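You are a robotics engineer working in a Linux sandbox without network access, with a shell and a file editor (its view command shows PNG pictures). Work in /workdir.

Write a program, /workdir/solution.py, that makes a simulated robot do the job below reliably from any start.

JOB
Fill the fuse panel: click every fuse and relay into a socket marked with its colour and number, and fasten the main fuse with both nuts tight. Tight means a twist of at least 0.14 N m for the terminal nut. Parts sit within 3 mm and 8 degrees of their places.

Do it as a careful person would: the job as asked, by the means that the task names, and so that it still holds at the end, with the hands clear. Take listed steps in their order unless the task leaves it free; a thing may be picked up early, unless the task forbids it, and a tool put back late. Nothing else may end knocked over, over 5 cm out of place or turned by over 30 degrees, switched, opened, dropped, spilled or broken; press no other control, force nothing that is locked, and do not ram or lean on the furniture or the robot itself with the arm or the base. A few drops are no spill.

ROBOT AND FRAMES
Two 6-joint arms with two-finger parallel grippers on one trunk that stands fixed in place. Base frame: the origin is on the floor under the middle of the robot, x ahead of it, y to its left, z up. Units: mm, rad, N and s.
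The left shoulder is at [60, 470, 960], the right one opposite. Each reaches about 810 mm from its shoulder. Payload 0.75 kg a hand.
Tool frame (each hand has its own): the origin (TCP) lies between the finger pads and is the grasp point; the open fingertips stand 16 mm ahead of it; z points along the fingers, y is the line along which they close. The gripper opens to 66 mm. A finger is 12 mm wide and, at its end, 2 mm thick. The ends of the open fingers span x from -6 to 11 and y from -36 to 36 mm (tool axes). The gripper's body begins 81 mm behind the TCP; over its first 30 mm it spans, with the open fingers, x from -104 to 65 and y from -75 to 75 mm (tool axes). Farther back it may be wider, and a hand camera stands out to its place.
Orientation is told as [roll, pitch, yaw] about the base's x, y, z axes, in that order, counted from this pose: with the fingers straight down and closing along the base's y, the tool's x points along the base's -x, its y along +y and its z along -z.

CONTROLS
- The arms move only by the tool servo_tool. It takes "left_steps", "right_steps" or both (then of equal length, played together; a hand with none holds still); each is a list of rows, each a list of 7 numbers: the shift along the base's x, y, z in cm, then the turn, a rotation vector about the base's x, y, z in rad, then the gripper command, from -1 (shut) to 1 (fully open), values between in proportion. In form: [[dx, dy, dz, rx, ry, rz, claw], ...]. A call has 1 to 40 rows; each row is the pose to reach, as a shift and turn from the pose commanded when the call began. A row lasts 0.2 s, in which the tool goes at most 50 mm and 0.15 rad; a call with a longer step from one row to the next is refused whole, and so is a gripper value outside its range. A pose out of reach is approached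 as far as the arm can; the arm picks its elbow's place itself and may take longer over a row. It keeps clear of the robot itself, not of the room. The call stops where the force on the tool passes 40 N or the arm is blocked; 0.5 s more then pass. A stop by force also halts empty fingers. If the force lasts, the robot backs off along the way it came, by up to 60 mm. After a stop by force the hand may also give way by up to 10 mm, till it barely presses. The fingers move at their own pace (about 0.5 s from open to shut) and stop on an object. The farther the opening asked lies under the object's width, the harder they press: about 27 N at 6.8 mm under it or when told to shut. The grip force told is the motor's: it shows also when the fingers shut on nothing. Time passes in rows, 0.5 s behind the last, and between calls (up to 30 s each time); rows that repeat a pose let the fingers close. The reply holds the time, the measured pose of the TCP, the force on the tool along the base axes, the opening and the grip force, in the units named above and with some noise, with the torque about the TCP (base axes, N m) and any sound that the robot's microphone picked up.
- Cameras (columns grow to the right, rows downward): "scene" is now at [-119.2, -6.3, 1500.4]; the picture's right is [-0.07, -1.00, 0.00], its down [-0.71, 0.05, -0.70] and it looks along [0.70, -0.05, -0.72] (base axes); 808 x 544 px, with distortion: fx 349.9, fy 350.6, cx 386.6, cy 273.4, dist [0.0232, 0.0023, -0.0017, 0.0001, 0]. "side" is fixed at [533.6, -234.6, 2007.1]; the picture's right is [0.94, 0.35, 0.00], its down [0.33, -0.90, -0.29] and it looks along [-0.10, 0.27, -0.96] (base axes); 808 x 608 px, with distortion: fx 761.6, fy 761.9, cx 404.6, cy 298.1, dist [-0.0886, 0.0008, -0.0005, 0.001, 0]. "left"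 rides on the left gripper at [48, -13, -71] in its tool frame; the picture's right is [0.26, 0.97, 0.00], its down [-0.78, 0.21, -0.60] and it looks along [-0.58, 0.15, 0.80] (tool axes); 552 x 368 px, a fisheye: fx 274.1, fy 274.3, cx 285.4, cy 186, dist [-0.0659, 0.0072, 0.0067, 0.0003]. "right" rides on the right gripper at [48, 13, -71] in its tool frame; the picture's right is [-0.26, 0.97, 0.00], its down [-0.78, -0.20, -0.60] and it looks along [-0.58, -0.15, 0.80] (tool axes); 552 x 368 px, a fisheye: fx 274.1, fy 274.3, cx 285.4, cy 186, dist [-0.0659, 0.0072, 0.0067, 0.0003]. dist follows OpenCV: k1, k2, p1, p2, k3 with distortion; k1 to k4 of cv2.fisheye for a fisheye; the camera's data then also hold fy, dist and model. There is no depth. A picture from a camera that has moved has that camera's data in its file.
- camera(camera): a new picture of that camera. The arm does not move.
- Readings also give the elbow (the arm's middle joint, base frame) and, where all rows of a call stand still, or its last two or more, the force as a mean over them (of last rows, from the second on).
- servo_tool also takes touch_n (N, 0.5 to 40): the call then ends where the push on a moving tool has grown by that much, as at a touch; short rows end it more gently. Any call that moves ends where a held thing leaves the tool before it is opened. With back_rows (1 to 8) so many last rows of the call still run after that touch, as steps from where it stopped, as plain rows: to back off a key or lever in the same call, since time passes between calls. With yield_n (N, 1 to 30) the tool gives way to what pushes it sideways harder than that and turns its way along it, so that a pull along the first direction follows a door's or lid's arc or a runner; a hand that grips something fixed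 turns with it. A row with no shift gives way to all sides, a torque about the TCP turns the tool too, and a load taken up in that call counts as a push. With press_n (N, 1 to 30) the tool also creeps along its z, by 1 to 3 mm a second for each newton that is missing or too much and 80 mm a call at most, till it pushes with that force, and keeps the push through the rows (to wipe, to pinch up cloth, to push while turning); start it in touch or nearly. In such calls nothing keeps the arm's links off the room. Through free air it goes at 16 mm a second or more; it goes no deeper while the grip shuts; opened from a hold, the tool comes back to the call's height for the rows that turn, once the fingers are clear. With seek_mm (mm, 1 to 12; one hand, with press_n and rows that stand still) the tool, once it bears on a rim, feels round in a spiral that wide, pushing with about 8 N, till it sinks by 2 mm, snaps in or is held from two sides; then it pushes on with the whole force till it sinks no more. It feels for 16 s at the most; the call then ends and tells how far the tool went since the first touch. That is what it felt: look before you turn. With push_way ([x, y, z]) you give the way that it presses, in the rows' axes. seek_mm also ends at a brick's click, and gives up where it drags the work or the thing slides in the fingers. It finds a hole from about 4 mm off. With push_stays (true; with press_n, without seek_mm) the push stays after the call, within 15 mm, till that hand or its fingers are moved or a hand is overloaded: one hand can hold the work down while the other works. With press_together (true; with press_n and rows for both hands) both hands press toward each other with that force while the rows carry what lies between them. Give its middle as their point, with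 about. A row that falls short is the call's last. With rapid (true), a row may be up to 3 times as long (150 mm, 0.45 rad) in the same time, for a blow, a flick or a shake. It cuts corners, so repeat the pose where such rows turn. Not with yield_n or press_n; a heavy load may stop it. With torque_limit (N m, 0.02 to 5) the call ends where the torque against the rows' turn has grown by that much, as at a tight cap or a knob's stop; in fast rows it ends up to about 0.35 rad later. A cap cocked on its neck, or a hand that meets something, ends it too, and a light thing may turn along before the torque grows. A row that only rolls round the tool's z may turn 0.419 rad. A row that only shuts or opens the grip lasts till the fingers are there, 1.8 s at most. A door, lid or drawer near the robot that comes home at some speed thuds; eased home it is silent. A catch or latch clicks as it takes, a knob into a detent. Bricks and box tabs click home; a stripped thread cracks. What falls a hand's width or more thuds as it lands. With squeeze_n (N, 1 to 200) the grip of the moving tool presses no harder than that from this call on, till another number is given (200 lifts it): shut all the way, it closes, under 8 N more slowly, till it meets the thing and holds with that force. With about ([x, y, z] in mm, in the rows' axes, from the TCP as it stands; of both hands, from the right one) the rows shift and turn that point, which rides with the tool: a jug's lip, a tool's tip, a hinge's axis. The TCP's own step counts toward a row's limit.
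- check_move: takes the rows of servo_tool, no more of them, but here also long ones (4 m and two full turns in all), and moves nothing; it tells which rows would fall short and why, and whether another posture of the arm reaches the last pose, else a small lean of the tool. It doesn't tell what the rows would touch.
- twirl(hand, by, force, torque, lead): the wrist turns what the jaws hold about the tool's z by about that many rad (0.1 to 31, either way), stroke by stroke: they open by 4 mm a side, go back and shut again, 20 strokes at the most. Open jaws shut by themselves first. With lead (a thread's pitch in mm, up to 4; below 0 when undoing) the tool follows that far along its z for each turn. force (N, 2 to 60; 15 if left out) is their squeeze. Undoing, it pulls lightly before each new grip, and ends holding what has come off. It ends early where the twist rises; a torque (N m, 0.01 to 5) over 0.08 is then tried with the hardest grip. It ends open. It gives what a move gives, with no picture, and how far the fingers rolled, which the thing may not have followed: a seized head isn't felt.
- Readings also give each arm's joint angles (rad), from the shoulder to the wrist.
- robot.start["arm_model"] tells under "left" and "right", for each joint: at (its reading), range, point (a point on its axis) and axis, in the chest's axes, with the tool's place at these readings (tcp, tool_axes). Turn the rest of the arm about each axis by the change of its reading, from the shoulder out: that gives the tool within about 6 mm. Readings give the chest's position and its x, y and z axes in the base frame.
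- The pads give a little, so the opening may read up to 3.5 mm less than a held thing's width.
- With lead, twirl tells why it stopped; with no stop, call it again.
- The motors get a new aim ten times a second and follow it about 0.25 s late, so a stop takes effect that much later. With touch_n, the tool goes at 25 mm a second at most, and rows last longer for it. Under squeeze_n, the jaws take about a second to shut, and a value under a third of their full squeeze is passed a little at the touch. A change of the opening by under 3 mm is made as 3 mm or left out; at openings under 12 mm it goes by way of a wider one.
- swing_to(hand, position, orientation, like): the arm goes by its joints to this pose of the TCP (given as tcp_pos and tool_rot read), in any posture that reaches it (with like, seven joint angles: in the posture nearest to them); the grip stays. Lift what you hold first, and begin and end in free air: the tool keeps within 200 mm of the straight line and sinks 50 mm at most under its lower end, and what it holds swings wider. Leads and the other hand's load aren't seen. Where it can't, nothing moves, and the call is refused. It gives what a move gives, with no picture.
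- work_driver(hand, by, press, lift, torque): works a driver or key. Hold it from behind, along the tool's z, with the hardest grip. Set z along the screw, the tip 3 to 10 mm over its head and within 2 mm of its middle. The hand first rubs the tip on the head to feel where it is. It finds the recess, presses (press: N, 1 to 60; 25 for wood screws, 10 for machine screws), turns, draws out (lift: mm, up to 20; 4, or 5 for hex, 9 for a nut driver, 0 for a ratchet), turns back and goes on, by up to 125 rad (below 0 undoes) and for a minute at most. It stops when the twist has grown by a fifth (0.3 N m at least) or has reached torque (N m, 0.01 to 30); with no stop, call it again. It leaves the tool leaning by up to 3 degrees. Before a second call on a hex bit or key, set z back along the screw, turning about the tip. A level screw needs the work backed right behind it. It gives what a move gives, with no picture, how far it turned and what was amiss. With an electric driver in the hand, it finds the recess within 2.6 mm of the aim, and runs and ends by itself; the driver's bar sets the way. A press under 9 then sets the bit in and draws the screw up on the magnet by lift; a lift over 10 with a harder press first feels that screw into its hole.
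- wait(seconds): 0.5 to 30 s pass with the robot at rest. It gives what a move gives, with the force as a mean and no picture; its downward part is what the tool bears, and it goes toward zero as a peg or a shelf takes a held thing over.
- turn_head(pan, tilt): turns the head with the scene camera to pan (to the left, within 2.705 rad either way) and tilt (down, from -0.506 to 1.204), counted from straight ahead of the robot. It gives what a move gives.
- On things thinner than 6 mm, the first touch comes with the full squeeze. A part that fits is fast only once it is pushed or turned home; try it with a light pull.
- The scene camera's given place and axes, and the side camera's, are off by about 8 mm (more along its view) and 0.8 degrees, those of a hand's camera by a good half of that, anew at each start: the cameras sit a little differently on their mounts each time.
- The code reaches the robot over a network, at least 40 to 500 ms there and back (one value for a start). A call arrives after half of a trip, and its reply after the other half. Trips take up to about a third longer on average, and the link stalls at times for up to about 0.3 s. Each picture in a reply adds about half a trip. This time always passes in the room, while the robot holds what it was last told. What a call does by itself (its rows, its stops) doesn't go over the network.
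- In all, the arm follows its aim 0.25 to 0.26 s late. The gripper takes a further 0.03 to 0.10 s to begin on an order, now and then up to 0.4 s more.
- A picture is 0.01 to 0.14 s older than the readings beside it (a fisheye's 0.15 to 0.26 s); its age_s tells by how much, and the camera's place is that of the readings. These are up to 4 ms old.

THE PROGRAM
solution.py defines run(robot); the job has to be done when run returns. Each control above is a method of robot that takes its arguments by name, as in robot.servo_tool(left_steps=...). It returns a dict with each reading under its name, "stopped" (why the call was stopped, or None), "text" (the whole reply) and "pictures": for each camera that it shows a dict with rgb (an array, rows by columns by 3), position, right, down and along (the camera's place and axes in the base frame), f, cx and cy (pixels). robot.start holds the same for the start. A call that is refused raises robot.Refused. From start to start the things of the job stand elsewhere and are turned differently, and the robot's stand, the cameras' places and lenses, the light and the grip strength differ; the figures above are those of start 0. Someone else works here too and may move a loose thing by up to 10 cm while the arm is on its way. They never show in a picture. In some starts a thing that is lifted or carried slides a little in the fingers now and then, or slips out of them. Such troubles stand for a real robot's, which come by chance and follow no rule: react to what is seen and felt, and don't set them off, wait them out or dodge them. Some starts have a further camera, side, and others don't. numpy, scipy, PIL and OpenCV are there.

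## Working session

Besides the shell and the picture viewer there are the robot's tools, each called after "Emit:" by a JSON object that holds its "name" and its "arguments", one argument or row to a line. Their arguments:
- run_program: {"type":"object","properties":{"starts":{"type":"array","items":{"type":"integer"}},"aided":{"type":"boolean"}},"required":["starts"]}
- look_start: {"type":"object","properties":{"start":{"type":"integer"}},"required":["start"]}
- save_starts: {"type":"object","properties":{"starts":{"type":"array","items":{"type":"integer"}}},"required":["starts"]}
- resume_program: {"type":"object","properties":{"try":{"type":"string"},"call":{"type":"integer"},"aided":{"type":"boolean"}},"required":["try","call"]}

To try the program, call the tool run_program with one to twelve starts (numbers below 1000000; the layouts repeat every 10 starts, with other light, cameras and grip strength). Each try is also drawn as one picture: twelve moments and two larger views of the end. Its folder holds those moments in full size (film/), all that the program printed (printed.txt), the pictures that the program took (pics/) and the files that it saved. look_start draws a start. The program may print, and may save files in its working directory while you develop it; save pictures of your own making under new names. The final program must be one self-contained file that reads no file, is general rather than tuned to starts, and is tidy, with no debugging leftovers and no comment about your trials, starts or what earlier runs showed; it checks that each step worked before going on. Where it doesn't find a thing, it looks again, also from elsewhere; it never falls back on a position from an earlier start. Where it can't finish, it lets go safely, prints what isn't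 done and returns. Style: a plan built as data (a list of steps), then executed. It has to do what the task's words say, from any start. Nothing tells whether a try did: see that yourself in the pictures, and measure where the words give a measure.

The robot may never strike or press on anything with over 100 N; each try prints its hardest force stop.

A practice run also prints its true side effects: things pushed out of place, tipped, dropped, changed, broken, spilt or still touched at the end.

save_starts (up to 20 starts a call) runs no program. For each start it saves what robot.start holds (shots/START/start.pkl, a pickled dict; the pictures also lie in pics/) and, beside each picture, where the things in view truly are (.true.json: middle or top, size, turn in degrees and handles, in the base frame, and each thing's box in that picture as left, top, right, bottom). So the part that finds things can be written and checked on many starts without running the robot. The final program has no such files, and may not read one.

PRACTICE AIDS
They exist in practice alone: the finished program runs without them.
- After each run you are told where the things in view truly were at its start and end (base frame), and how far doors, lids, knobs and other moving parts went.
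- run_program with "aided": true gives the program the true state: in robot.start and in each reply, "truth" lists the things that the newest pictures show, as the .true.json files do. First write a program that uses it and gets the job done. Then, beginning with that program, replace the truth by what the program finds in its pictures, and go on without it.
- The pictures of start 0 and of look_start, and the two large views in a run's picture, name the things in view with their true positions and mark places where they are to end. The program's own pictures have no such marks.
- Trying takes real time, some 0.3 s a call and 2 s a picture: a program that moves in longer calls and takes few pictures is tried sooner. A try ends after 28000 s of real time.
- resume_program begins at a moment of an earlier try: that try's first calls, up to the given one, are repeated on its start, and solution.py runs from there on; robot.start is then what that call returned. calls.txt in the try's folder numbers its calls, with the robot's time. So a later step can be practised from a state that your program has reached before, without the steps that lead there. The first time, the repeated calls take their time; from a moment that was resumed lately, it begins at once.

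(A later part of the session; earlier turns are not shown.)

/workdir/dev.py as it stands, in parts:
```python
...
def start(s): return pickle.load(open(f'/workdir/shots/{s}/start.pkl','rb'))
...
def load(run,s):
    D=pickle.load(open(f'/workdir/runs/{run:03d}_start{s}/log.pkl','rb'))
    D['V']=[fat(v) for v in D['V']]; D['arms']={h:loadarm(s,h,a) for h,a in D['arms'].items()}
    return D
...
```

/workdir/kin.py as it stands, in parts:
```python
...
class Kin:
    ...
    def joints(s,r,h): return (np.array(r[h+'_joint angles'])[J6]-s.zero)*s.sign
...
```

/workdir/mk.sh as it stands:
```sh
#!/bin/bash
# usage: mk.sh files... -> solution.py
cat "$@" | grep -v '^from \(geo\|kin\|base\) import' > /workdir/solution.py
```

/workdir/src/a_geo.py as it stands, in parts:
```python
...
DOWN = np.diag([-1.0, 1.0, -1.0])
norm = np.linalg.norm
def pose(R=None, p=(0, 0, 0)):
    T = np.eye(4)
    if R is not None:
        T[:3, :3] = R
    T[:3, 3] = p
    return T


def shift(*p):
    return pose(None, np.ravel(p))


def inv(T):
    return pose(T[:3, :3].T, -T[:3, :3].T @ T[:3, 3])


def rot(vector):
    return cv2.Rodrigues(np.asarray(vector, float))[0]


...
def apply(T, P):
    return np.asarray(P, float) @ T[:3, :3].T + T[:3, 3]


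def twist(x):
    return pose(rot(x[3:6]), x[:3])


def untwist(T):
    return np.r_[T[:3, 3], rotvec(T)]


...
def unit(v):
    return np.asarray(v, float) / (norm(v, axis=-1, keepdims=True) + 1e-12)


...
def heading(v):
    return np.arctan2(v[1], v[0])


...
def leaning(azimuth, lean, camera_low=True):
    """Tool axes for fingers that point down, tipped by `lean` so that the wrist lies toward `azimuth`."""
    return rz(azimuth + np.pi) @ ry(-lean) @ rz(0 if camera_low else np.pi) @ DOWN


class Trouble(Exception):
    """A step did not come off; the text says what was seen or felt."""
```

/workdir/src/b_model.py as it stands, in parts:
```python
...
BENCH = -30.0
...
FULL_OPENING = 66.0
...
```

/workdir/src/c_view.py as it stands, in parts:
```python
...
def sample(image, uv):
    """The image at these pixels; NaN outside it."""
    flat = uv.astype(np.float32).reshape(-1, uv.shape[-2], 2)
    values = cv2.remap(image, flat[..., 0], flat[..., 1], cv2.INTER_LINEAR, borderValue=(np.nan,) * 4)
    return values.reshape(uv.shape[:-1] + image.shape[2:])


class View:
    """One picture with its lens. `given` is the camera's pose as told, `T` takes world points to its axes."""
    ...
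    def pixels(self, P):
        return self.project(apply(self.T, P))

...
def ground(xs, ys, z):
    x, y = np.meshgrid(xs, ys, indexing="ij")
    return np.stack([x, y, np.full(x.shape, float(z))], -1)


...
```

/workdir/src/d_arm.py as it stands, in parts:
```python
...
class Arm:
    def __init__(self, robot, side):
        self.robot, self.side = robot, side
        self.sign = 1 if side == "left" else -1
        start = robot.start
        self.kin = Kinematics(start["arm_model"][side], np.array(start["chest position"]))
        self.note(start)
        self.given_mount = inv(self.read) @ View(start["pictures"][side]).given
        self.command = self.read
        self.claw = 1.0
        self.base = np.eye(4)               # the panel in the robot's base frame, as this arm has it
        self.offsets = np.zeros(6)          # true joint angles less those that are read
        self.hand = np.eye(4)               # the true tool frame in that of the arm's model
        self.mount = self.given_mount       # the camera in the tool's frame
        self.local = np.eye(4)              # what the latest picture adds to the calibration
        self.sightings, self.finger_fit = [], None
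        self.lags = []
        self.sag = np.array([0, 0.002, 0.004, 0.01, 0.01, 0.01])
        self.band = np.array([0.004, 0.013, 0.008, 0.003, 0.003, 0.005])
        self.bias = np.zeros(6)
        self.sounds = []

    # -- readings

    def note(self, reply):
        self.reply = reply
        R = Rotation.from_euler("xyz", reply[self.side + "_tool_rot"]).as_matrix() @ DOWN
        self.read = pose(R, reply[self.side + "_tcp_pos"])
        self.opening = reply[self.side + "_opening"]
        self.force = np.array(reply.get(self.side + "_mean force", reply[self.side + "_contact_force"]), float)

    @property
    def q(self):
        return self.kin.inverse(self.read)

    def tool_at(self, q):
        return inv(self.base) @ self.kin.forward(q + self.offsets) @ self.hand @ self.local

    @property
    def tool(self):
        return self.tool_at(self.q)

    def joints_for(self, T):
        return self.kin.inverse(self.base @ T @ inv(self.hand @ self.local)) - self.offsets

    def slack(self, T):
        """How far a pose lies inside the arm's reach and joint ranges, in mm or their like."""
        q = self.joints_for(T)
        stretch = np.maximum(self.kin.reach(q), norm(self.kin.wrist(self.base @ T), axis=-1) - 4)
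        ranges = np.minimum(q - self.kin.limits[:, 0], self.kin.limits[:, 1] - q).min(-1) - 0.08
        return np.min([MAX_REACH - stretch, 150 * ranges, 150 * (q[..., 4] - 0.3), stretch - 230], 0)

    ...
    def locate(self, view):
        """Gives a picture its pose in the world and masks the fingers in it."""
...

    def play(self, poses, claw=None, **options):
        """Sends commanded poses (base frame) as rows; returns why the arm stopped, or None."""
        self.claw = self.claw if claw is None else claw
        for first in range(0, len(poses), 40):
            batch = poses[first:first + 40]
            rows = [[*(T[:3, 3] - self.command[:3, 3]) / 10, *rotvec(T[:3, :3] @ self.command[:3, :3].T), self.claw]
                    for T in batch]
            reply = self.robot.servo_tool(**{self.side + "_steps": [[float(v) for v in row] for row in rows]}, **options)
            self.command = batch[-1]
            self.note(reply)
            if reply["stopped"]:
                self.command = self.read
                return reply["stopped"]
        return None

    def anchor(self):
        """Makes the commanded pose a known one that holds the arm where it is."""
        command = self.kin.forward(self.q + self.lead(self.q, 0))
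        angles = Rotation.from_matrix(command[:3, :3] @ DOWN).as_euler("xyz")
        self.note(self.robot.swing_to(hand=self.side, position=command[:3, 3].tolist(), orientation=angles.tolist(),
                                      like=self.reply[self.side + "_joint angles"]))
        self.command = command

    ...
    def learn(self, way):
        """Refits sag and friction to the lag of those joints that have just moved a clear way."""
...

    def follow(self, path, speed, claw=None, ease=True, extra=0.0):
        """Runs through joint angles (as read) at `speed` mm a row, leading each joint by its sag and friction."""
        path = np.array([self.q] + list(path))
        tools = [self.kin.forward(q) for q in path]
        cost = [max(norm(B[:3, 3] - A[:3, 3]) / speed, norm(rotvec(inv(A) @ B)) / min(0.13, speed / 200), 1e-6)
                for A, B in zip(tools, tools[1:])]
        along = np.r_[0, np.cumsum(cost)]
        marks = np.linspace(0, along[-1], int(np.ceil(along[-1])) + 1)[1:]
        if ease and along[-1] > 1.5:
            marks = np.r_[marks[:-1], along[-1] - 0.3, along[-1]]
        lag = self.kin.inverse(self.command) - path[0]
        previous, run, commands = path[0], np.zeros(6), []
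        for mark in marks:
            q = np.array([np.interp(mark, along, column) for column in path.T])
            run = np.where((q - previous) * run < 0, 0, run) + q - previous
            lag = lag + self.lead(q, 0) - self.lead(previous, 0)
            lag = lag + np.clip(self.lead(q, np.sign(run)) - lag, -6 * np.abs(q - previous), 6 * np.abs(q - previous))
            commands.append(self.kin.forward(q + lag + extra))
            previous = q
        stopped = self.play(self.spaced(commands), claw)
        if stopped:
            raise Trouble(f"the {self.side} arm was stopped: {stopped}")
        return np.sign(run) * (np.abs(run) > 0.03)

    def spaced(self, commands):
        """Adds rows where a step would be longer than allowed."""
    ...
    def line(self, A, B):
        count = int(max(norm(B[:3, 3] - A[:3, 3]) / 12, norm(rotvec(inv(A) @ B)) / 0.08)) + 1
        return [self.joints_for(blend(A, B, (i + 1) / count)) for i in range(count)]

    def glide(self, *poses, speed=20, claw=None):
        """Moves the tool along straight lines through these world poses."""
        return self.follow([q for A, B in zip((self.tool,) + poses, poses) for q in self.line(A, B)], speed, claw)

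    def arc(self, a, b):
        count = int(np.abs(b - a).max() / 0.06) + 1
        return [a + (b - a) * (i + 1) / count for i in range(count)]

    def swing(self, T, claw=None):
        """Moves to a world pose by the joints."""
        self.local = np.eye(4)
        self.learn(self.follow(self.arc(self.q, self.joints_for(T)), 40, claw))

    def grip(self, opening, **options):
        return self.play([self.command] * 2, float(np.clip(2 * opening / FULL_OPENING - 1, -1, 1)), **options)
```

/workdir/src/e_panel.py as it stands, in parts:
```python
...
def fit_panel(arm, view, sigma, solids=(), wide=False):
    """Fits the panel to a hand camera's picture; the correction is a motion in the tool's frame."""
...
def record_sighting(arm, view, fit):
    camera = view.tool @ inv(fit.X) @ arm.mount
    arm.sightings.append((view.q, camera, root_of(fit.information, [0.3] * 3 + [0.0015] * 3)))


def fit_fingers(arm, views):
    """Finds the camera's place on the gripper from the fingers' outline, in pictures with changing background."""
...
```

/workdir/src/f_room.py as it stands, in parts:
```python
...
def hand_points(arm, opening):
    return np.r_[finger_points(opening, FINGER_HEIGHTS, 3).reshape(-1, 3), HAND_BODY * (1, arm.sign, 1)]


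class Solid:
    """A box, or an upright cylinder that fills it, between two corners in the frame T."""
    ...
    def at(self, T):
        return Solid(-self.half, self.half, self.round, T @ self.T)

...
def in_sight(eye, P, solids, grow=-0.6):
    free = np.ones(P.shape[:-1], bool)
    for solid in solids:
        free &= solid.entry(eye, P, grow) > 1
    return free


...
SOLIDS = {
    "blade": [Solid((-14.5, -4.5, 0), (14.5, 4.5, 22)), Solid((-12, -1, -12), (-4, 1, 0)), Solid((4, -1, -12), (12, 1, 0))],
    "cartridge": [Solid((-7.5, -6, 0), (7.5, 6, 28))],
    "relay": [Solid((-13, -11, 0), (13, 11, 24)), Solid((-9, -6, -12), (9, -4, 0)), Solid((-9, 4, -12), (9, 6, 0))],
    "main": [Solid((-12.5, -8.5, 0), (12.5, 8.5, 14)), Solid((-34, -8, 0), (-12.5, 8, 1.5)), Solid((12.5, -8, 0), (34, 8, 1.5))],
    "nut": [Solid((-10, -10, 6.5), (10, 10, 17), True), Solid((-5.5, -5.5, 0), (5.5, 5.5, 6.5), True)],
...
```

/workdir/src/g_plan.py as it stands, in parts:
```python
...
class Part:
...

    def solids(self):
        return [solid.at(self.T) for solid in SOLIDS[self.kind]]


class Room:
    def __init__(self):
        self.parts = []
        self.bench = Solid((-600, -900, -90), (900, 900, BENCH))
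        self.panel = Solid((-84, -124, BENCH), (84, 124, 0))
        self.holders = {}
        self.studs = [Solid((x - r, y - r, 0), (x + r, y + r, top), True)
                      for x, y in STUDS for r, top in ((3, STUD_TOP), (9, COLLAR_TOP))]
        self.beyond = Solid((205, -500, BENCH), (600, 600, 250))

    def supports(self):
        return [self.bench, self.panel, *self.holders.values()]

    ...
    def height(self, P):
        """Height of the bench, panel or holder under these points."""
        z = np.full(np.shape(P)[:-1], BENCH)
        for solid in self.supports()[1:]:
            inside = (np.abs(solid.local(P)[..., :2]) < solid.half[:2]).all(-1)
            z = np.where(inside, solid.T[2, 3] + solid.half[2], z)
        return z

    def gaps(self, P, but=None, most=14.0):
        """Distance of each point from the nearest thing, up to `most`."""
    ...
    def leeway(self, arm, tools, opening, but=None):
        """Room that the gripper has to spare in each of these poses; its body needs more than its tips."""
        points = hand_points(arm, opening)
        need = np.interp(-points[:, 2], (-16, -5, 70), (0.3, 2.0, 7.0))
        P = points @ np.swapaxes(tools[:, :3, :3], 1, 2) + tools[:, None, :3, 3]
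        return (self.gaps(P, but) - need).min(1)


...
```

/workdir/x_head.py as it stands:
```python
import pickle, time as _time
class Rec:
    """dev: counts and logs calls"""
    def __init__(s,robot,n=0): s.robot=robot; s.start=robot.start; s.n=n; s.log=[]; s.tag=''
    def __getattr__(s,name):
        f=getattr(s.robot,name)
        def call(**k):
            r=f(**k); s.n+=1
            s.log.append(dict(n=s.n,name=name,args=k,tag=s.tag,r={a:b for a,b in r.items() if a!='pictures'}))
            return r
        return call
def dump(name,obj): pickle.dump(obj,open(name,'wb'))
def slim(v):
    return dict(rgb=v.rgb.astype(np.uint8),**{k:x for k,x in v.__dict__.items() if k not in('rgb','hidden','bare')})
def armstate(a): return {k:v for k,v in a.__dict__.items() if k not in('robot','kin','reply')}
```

```bash
cd /workdir; python - <<'E'
import re
s=open('src/a_geo.py').read()
s=s.replace('''def shift(*p):''','''def poses(R, p):
    T = np.tile(np.eye(4), (len(R), 1, 1))
    T[:, :3, :3], T[:, :3, 3] = R, p
    return T


def shift(*p):''')
s=s.replace('''def twist(x):''','''def apply_each(T, P):
    """The points in each of a stack of poses."""
    return P @ np.swapaxes(T[:, :3, :3], 1, 2) + T[:, None, :3, 3]


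def twist(x):''')
open('src/a_geo.py','w').write(s)
s=open('src/d_arm.py').read()
s=s.replace('''    def tool_at(self, q):''','''    @property
    def shoulder(self):
        return apply(inv(self.base), self.kin.shoulder)

    def tool_at(self, q):''')
s=s.replace('''        self.sounds = []
''','')
s=s.replace('''    def arc(self, a, b):
        count = int(np.abs(b - a).max() / 0.06) + 1''','''    def arc(self, a, b):
        count = int(np.abs(b - a).max() / 0.03) + 1''')
open('src/d_arm.py','w').write(s)
E
cat > src/i_move.py <<'E'
# ----------------------------------------------------------------------------------------------
# Getting about over the bench, and places to look from.
# ----------------------------------------------------------------------------------------------

def raised(arm, T, points, floor):
    """The pose lifted till these points of the hand are above `floor`, and drawn in as far as the reach demands."""
    lifted = shift(0, 0, max(0.0, floor - apply(T, points)[:, 2].min())) @ T
    inward = unit((arm.shoulder - T[:3, 3]) * (1, 1, 0))
    tries = np.array([shift(inward * d) @ lifted for d in range(0, 80, 2)])
    return tries[np.argmax(np.minimum(arm.slack(tries), min(0.0, arm.slack(T))))]


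def travel(arm, room, T, opening=None, load=None):
    """Goes up, across by the joints and down to a pose, no higher than the things on the way demand."""
    arm.local = np.eye(4)
    points = np.concatenate([hand_points(arm, width) for width in (arm.opening, opening or arm.opening)])
    if load:
        points = np.r_[points, apply(load.H, load.points(6))]
    for floor in (room.unseen + 14, 28, 40, 55, 80, 120):
        A, B = (raised(arm, end, points, max(floor, room.unseen + 14)) for end in (arm.tool, T))
        across = arm.arc(arm.joints_for(A), arm.joints_for(B))
        P = apply_each(np.array([arm.tool_at(q) for q in across]), points)
        if room.gaps(P, load).min() > 12 and P[..., 2].min() > room.unseen + 6:
            break
    arm.learn(arm.follow(arm.line(arm.tool, A) + across + arm.line(B, T), 28 if load else 38, opening))


def vantages(arm, room, target, distance):
    """Tool poses that put the target in the clear half of the hand camera's picture, and what each costs."""
    toward, ray = heading(arm.shoulder - target), unit(arm.mount[:3, 2] + (0.25, 0, 0.1))
    R = np.array([leaning(toward + swing, lean, low) for swing in np.arange(-1.2, 1.3, 0.3)
                  for lean in np.arange(0.05, 1.2, 0.15) for low in (True, False)])
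    scales = np.array([1.0, 1.2, 1.5, 1.9])
    T = np.concatenate([poses(R, target - R @ (arm.mount[:3, 3] + distance * scale * ray)) for scale in scales])
    cost = np.repeat(2 * np.log(scales), len(R)) + 4 * (1 + (T[:, :3, :3] @ ray)[:, 2])
    P = apply_each(T, hand_points(arm, FULL_OPENING))
    free = (P[..., 2].min(1) > room.unseen + 15) & (room.gaps(P, most=21).min(1) > 20)
    ok = free & (arm.slack(T) > 8) & (np.abs(arm.joints_for(T)[:, 3]) < 2)
    return T[ok], cost[ok]


def vantage(arm, room, target, distance, unlike=()):
    """A handy pose to look at the target from, its camera away from the given places if that can be."""
    T, cost = vantages(arm, room, np.asarray(target, float), distance)
    if not len(T):
        return None, np.inf
    cost = cost + 0.12 * np.abs(arm.joints_for(T) - arm.q).max(1)
    for eye in unlike:
        cost = cost + 2 * np.exp(-norm((T @ arm.mount)[:, :3, 3] - eye, axis=1) / 50)
    return T[cost.argmin()], cost.min()


def shows(view, P, solids, farthest=290.0):
    """Which of the points a picture shows from near and steep enough."""
    ray = P - view.eye
    clear = sample(view.hidden.astype(np.float32), view.pixels(P[None]))[0] == 0
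    return clear & (norm(ray, axis=1) < farthest) & (unit(ray)[:, 2] < -0.55) & in_sight(view.eye, P, solids)


E
python - <<'E'
s=open('/workdir/src/d_arm.py').read()
s=s.replace('''    def play(self, poses, claw=None, **options):
        """Sends commanded poses (base frame) as rows; returns why the arm stopped, or None."""
        self.claw = self.claw if claw is None else claw
        for first in range(0, len(poses), 40):
            batch = poses[first:first + 40]''','''    def play(self, commands, opening=None, **options):
        """Sends commanded poses (base frame) as rows; returns why the arm stopped, or None."""
        if opening is not None:
            self.claw = float(np.clip(2 * opening / FULL_OPENING - 1, -1, 1))
        for first in range(0, len(commands), 40):
            batch = commands[first:first + 40]''')
s=s.replace("def follow(self, path, speed, claw=None, ease=True, extra=0.0):","def follow(self, path, speed, opening=None):")
s=s.replace("if ease and along[-1] > 1.5:","if along[-1] > 1.5:").replace("q + lag + extra","q + lag")
s=s.replace('''        stopped = self.play(self.spaced(commands), claw)
        if stopped:
''','''        stopped = self.play(self.spaced(commands), opening)
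        if stopped:
            self.anchor()
''')
s=s.replace('''    def glide(self, *poses, speed=20, claw=None):
        """Moves the tool along straight lines through these world poses."""
        return self.follow([q for A, B in zip((self.tool,) + poses, poses) for q in self.line(A, B)], speed, claw)''','''    def glide(self, T, speed, opening=None):
        """Moves the tool along a straight line to a world pose."""
        self.follow(self.line(self.tool, T), speed, opening)''')
s=s.replace('''    def swing(self, T, claw=None):
        """Moves to a world pose by the joints."""
        self.local = np.eye(4)
        self.learn(self.follow(self.arc(self.q, self.joints_for(T)), 40, claw))

    def grip(self, opening, **options):
        return self.play([self.command] * 2, float(np.clip(2 * opening / FULL_OPENING - 1, -1, 1)), **options)''','''    def grip(self, opening):
        if self.play([self.command] * 2, opening):
            self.anchor()''')
s=s.replace('''        self.command = self.read
        self.claw = 1.0''','''        self.command, self.claw = self.read, 1.0
        self.rest = pose(DOWN, (380, 500 * self.sign, 1020))''')
open('/workdir/src/d_arm.py','w').write(s)
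s=open('/workdir/src/g_plan.py').read()
s=s.replace('''        self.beyond = Solid((205, -500, BENCH), (600, 600, 250))
''','''        self.unseen = 40.0                  # how high things may stand that have not been looked at
''')
s=s.replace('''        P = points @ np.swapaxes(tools[:, :3, :3], 1, 2) + tools[:, None, :3, 3]
        return (self.gaps(P, but) - need).min(1)''','''        return (self.gaps(apply_each(tools, points), but) - need).min(1)''')
s=s.replace('''    def solids(self):
        return [solid.at(self.T) for solid in SOLIDS[self.kind]]
''','''    def solids(self):
        return [solid.at(self.T) for solid in SOLIDS[self.kind]]

    def points(self, step):
        """Points along its edges, in its own frame."""
        return np.concatenate([solid.points(step) for solid in SOLIDS[self.kind]])
''')
open('/workdir/src/g_plan.py','w').write(s)
E
cat > src/k_job.py <<'E'
# ----------------------------------------------------------------------------------------------
# The job: looking.
# ----------------------------------------------------------------------------------------------

class Eyes:
    """Keeps the picture of the bench up to date."""

    def __init__(self, robot):
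        self.robot = robot
        self.arms = [Arm(robot, "left"), Arm(robot, "right")]
        self.room = Room()
        self.panel_guess = None
        self.busy = None                    # the arm that is over the bench
        self.views = []

    def use(self, arm):
        """Sends the other arm back to its resting place."""
        if self.busy not in (None, arm):
            travel(self.busy, self.room, inv(self.busy.base) @ self.busy.rest, FULL_OPENING)
        self.busy = arm

    def find_panel(self):
        for arm in self.arms:
            arm.anchor()
            arm.learn(arm.follow(arm.arc(arm.q, arm.joints_for(arm.rest)), 38, FULL_OPENING))
        for pan, tilt in ((None, None), (0.15, 0.85), (-0.3, 0.85), (0.5, 0.85)):
            if pan is not None:
                self.robot.turn_head(pan=pan, tilt=tilt)
            score, self.panel_guess = find_panel(View(self.robot.camera(camera="scene")["pictures"]["scene"]))
            if score > 0.45:
                for arm in self.arms:
                    arm.base = self.panel_guess
                return
        raise Trouble("the panel is not to be seen")

    def calibrate(self, side):
        """Looks at the panel in postures as unlike each other as can be, till the arm knows where its hand is."""
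        arm = self.arms[side == "right"]
        self.use(arm)
        views = []
        while len(arm.sightings) < 9 and len(views) < 16:
            count = len(arm.sightings)
            target = np.array([25 * np.cos(2.4 * len(views)), 20 * arm.sign + 45 * np.sin(2.4 * len(views)), 0])
            T, cost = vantages(arm, self.room, target, 160 if count < 4 else 135)
            q = arm.joints_for(T) * (6, 4, 3, 1.5, 1.5, 0.5)
            if views:
                known = np.array([view.q for view in views]) * (6, 4, 3, 1.5, 1.5, 0.5)
                cost = 0.6 * cost - norm(q[:, None] - known, axis=2).min(1)
            travel(arm, self.room, T[cost.argmin()], (FULL_OPENING, 16.0)[len(views) % 2])
            views.append(arm.look())
            near, turn = (14, 0.04) if count == 0 else (5, 0.025) if count < 4 else (2, 0.01)
            fit = fit_panel(arm, views[-1], [near] * 3 + [turn] * 3, wide=True)
            if fit.support > 0.5 and fit.good > 80:
                record_sighting(arm, views[-1], fit)
                arm.calibrate(self.panel_guess)
        if len(arm.sightings) < 6:
            raise Trouble(f"the {side} camera does not make out the panel")
        fit_fingers(arm, views)
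        arm.calibrate(self.panel_guess)
        for view in views:
            arm.locate(view)
        self.views += views

    def look(self, arm, held=None):
        """Takes a picture and sets it, and the hand's pose, right by the panel if that shows."""
        view = arm.look()
        if held:
            held.T = view.tool @ held.H
        solids = self.room.solids()[2:]
        fit = fit_panel(arm, view, [1.5] * 3 + [0.006] * 3, solids)
        if fit.seen > 150 and fit.support < 0.5:
            wide = fit_panel(arm, view, [5] * 3 + [0.025] * 3, solids, wide=True)
            fit = wide if wide.good > 1.3 * fit.good else fit
        view.pf = (fit.good, fit.seen, untwist(fit.X))
        if fit.good > 60 and fit.support > 0.55:
            if len(arm.sightings) < 30:
                record_sighting(arm, view, fit)
                arm.calibrate(self.panel_guess)
                arm.locate(view)
                fit = fit_panel(arm, view, [0.7] * 3 + [0.003] * 3, solids)
            arm.local = arm.local @ inv(fit.X)
            arm.locate(view)
        return view

    def scan(self, arm, P, times=2, distance=190.0):
        """Takes pictures till each of these points of the bench has shown in `times` of them, or cannot."""
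        self.use(arm)
        views, counts = [], np.zeros(len(P))
        while (counts < times).any():
            wanting = P[counts < times]
            first = wanting[np.argmin(arm.sign * wanting[:, 1] + 0.3 * np.abs(wanting[:, 0]))]
            aim = wanting[norm(wanting - first, axis=1) < 130].mean(0)
            T, _ = vantage(arm, self.room, aim, distance, [view.eye for view in views])
            gained = np.zeros(len(P), bool)
            if T is not None:
                travel(arm, self.room, T, FULL_OPENING)
                views.append(self.look(arm))
                gained = shows(views[-1], P, self.room.supports()[1:])
            counts += gained
            counts[~gained & (norm(P - first, axis=1) < 45)] += 1
        return views

    def bench_points(self, xs, ys):
        P = ground(xs, ys, 0).reshape(-1, 3)
        P[:, 2] = self.room.height(P) + 9
        return P

    def survey(self, side):
        arm = self.arms[side == "right"]
        P = self.bench_points(np.arange(-135, 190, 20), arm.sign * np.arange(0, 450, 20))
        self.views += self.scan(arm, P[P[:, 2] < 0])


E
cat > e12.py <<'E'
def run(robot):
    robot=Rec(robot); j=Eyes(robot)
    try:
        j.find_panel()
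        for h in('left','right'):
            n=len(j.views); j.calibrate(h); m=len(j.views); j.survey(h); a=j.arms[h=='right']
            for i,v in enumerate(j.views[n:]): v.h=h; v.tag='cal' if i<m-n else 'survey'
            print(h,m-n,len(j.views)-m,len(a.sightings),round(a.calibrate(j.panel_guess),2),a.reply['t'])
    finally: dump('log.pkl',dict(V=[slim(v) for v in j.views],log=robot.log,arms={a.side:armstate(a) for a in j.arms},Tp=j.panel_guess))
E
cat > fake.py <<'E'
from dev import *
class Fake:
    """kinematic stand-in: perfect tracking, blank pictures"""
    def __init__(s,n):
        s.start=start(n); s.st={k:v for k,v in s.start.items() if k not in('pictures',)}; s.t=0; s.n=0
        s.T={h:pose(Rotation.from_euler('xyz',s.st[h+'_tool_rot']).as_matrix()@DOWN,s.st[h+'_tcp_pos']) for h in('left','right')}
        s.mount={h:inv(s.T[h])@View(s.start['pictures'][h]).given for h in s.T}
    def rep(s):
        s.n+=1; r=dict(s.st,stopped=None,t=s.t)
        for h,T in s.T.items(): r[h+'_tcp_pos']=T[:3,3].tolist(); r[h+'_tool_rot']=Rotation.from_matrix(T[:3,:3]@DOWN).as_euler('xyz').tolist()
        return r
    def swing_to(s,hand,position,orientation,like): s.t+=1.1; return s.rep()
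    def servo_tool(s,**k):
        for h in s.T:
            rows=k.get(h+'_steps')
            if rows:
                assert len(rows)<=40; r=np.array(rows[-1]); s.T[h]=pose(rot(r[3:6])@s.T[h][:3,:3],s.T[h][:3,3]+r[:3]*10); s.t+=.2*len(rows)+.8; s.st[h+'_opening']=(r[6]+1)*33
        return s.rep()
    def camera(s,camera):
        p=dict(s.start['pictures'][camera]); s.t+=.4
        if camera in s.T: C=s.T[camera]@s.mount[camera]; p.update(position=C[:3,3],right=C[:3,0],down=C[:3,1],along=C[:3,2])
        return dict(pictures={camera:p})
E
cat > t12.py <<'E'
from fake import *
import dev
class F: good=200; seen=200; support=1; X=np.eye(4); information=np.eye(6)
dev.fit_panel=lambda *a,**k:F; dev.fit_fingers=lambda *a:None; dev.record_sighting=lambda a,v,f:a.sightings.append(0); Arm.calibrate=lambda *a:0
for s in (1,0,3):
    t=time.time(); r=Fake(s); j=Eyes(r); j.find_panel(); print(j.panel_guess[:3,3],find_panel(View(r.start['pictures']['scene']))[0])
    for h in('left','right'):
        n=len(j.views); j.calibrate(h); m=len(j.views); t1=r.t; j.survey(h); print(h,m-n,len(j.views)-m,t1,r.t,time.time()-t)
        if s==0:
            for v in j.views[n:]: print(v.q.round(2),v.eye.round(),inv(v.T)[:3,2].round(2))
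E
python t12.py
```

```text
[488. 126. 830.] 0.730052
left 9 13 81.40000000000003 112.60000000000011 2.958656072616577
right 9 14 185.60000000000016 228.80000000000027 4.935394763946533
[526.  84. 830.] 0.78464305
left 9 12 82.00000000000001 118.00000000000007 2.923980236053467
[-0.53  0.96  0.79 -0.28  1.11 -2.34] [ 48.  27. 152.] [-0.22  0.17 -0.96]
[-0.95  0.05  2.29  2.01  0.6   0.79] [-200.  163.  220.] [ 0.41 -0.32 -0.85]
[-1.31  1.05  0.7   0.93  1.65  1.34] [-209.  -83.  197.] [ 0.35  0.04 -0.94]
[-0.12  0.26  2.04 -1.75  0.71 -0.88] [-74. 248. 213.] [ 0.2  -0.45 -0.87]
[-0.77  0.63  1.4   0.27  0.64  2.56] [-40.  46. 155.] [-0.17 -0.13 -0.98]
[-0.8   1.01  0.65  0.31  1.28  2.02] [ 10.  19. 164.] [-0.2  -0.24 -0.95]
[-0.43  0.47  1.59 -0.61  0.57 -2.19] [-21. 130. 192.] [-0.11 -0.13 -0.99]
[-1.13  0.8   1.3   1.09  1.06  1.19] [-135.   -9.  152.] [ 0.34 -0.14 -0.93]
[-0.07  0.89  1.14 -1.14  1.27 -1.16] [ 54. 214. 173.] [-0.11 -0.42 -0.9 ]
[-0.41  1.03  0.67 -0.25  0.99 -2.63] [128.  96. 160.] [-0.2  -0.02 -0.98]
[-0.32  0.74  0.95 -0.4   0.91 -2.47] [100. 146. 246.] [-0.1  -0.13 -0.99]
[-0.59  0.5   1.51 -0.35  0.89 -2.18] [-87.  66. 168.] [-0.2   0.21 -0.96]
[-0.82  0.71  1.1   0.02  1.33 -1.28] [-165.   -5.  162.] [ 0.46  0.4  -0.79]
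[-0.86  1.17  0.6   0.97  1.19  1.56] [ 28.  16. 154.] [ 0.36 -0.04 -0.93]
[-0.66  0.38  1.68  0.44  1.04  1.48] [-109.  225.  170.] [-0.05 -0.29 -0.95]
[-0.32  0.97  0.71  0.24  1.17  2.4 ] [139. 258. 169.] [-0.17 -0.24 -0.96]
[-0.27  0.67  1.39  0.51  0.52  2.37] [ 88. 295. 157.] [ 0.05 -0.14 -0.99]
[-0.2   0.4   1.66  0.32  0.83  2.24] [-16. 367. 169.] [-0.14 -0.26 -0.96]
[0.03 0.57 1.34 0.06 1.16 2.24] [ 11. 456. 167.] [-0.17 -0.5  -0.85]
[-0.16  0.14  1.99  0.44  0.86  1.75] [-129.  421.  171.] [ 0.01 -0.3  -0.96]
[ 0.13  0.21  1.84 -0.01  1.07  1.27] [-167.  466.  162.] [ 0.4  -0.47 -0.79]
right 9 14 195.20000000000016 234.40000000000023 5.130641460418701
[ 0.91  1.02  0.71 -0.35  0.79 -2.6 ] [-12. -68. 175.] [-0.01  0.16 -0.99]
[0.59 0.57 1.54 1.66 0.53 1.18] [ -48. -200.  223.] [ 0.07  0.51 -0.86]
[ 1.02  0.4   1.85 -1.87  0.5  -0.88] [-153. -207.  210.] [ 0.32  0.4  -0.86]
[0.56 1.05 0.7  0.84 0.91 1.75] [  36. -129.  186.] [-0.02  0.25 -0.97]
[ 1.14  0.85  1.2  -1.15  0.77 -1.43] [-126.  -90.  159.] [ 0.27  0.26 -0.93]
[ 1.14  1.14  0.61 -0.95  1.19 -1.56] [-96. -64. 165.] [ 0.32  0.16 -0.93]
[0.72 0.9  1.08 1.06 0.44 1.8 ] [-19. -94. 168.] [ 0.02  0.36 -0.93]
[0.74 0.98 0.77 0.2  0.9  2.67] [  2. -97. 162.] [-0.15 -0.04 -0.99]
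[ 0.89  0.72  1.13 -0.05  0.71  0.08] [-149. -142.  143.] [ 0.73  0.58 -0.36]
[ 0.78  1.03  0.7  -0.5   0.68 -2.45] [  55. -128.  188.] [ 0.14  0.22 -0.96]
[ 0.93  1.12  0.66 -0.94  0.87 -1.78] [   7. -104.  166.] [ 0.32  0.2  -0.93]
[ 1.17  1.01  0.68 -0.51  1.4  -1.62] [-153.  -80.  168.] [-0.07  0.19 -0.98]
[ 0.95  0.97  0.65 -0.1   1.28 -2.82] [-73. -68. 180.] [-0.36 -0.1  -0.93]
[ 0.67  1.05  0.6  -0.22  0.98 -2.71] [  82. -182.  175.] [-0.12  0.12 -0.99]
[ 0.73  0.61  0.92 -0.28  0.99 -2.69] [   4. -212.  325.] [-0.    0.16 -0.99]
[ 0.64  0.78  1.21 -0.48  0.58 -2.42] [  44. -249.  157.] [ 0.01  0.15 -0.99]
[ 0.86  0.42  1.64 -0.41  0.95 -1.84] [-124. -294.  168.] [-0.21  0.2  -0.96]
[ 0.49  0.84  0.89 -0.2   1.27 -2.14] [  59. -352.  174.] [-0.26  0.31 -0.92]
[ 0.35  0.81  0.95 -0.09  1.36 -1.94] [  48. -432.  163.] [-0.23  0.47 -0.85]
[ 0.6   0.42  1.64 -0.41  1.07 -1.51] [ -95. -412.  167.] [-0.06  0.29 -0.95]
[ 0.26  0.5   1.46  0.01  1.17 -1.27] [ -70. -490.  159.] [ 0.19  0.58 -0.79]
[ 0.23  0.86  0.96 -0.24  0.83 -2.66] [ 147. -463.  171.] [-0.07  0.16 -0.98]
[ 0.2   0.73  0.85 -0.19  1.05 -2.76] [ 133. -482.  269.] [-0.06  0.17 -0.98]
[582.  28. 830.] 0.6819346
left 9 14 96.60000000000001 138.8000000000001 3.31613826751709
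right 9 15 217.6000000000002 261.0000000000003 5.708189964294434
```

```bash
cd /workdir; sed -i 's/cost = 0.6 \* cost - norm/cost = 0.35 * cost - norm/; s/len(arm.sightings) < 30/len(arm.sightings) < 45/' src/k_job.py; ./mk.sh src/*.py x_head.py e12.py; python -c "import solution"
```

```text
(no output)
```

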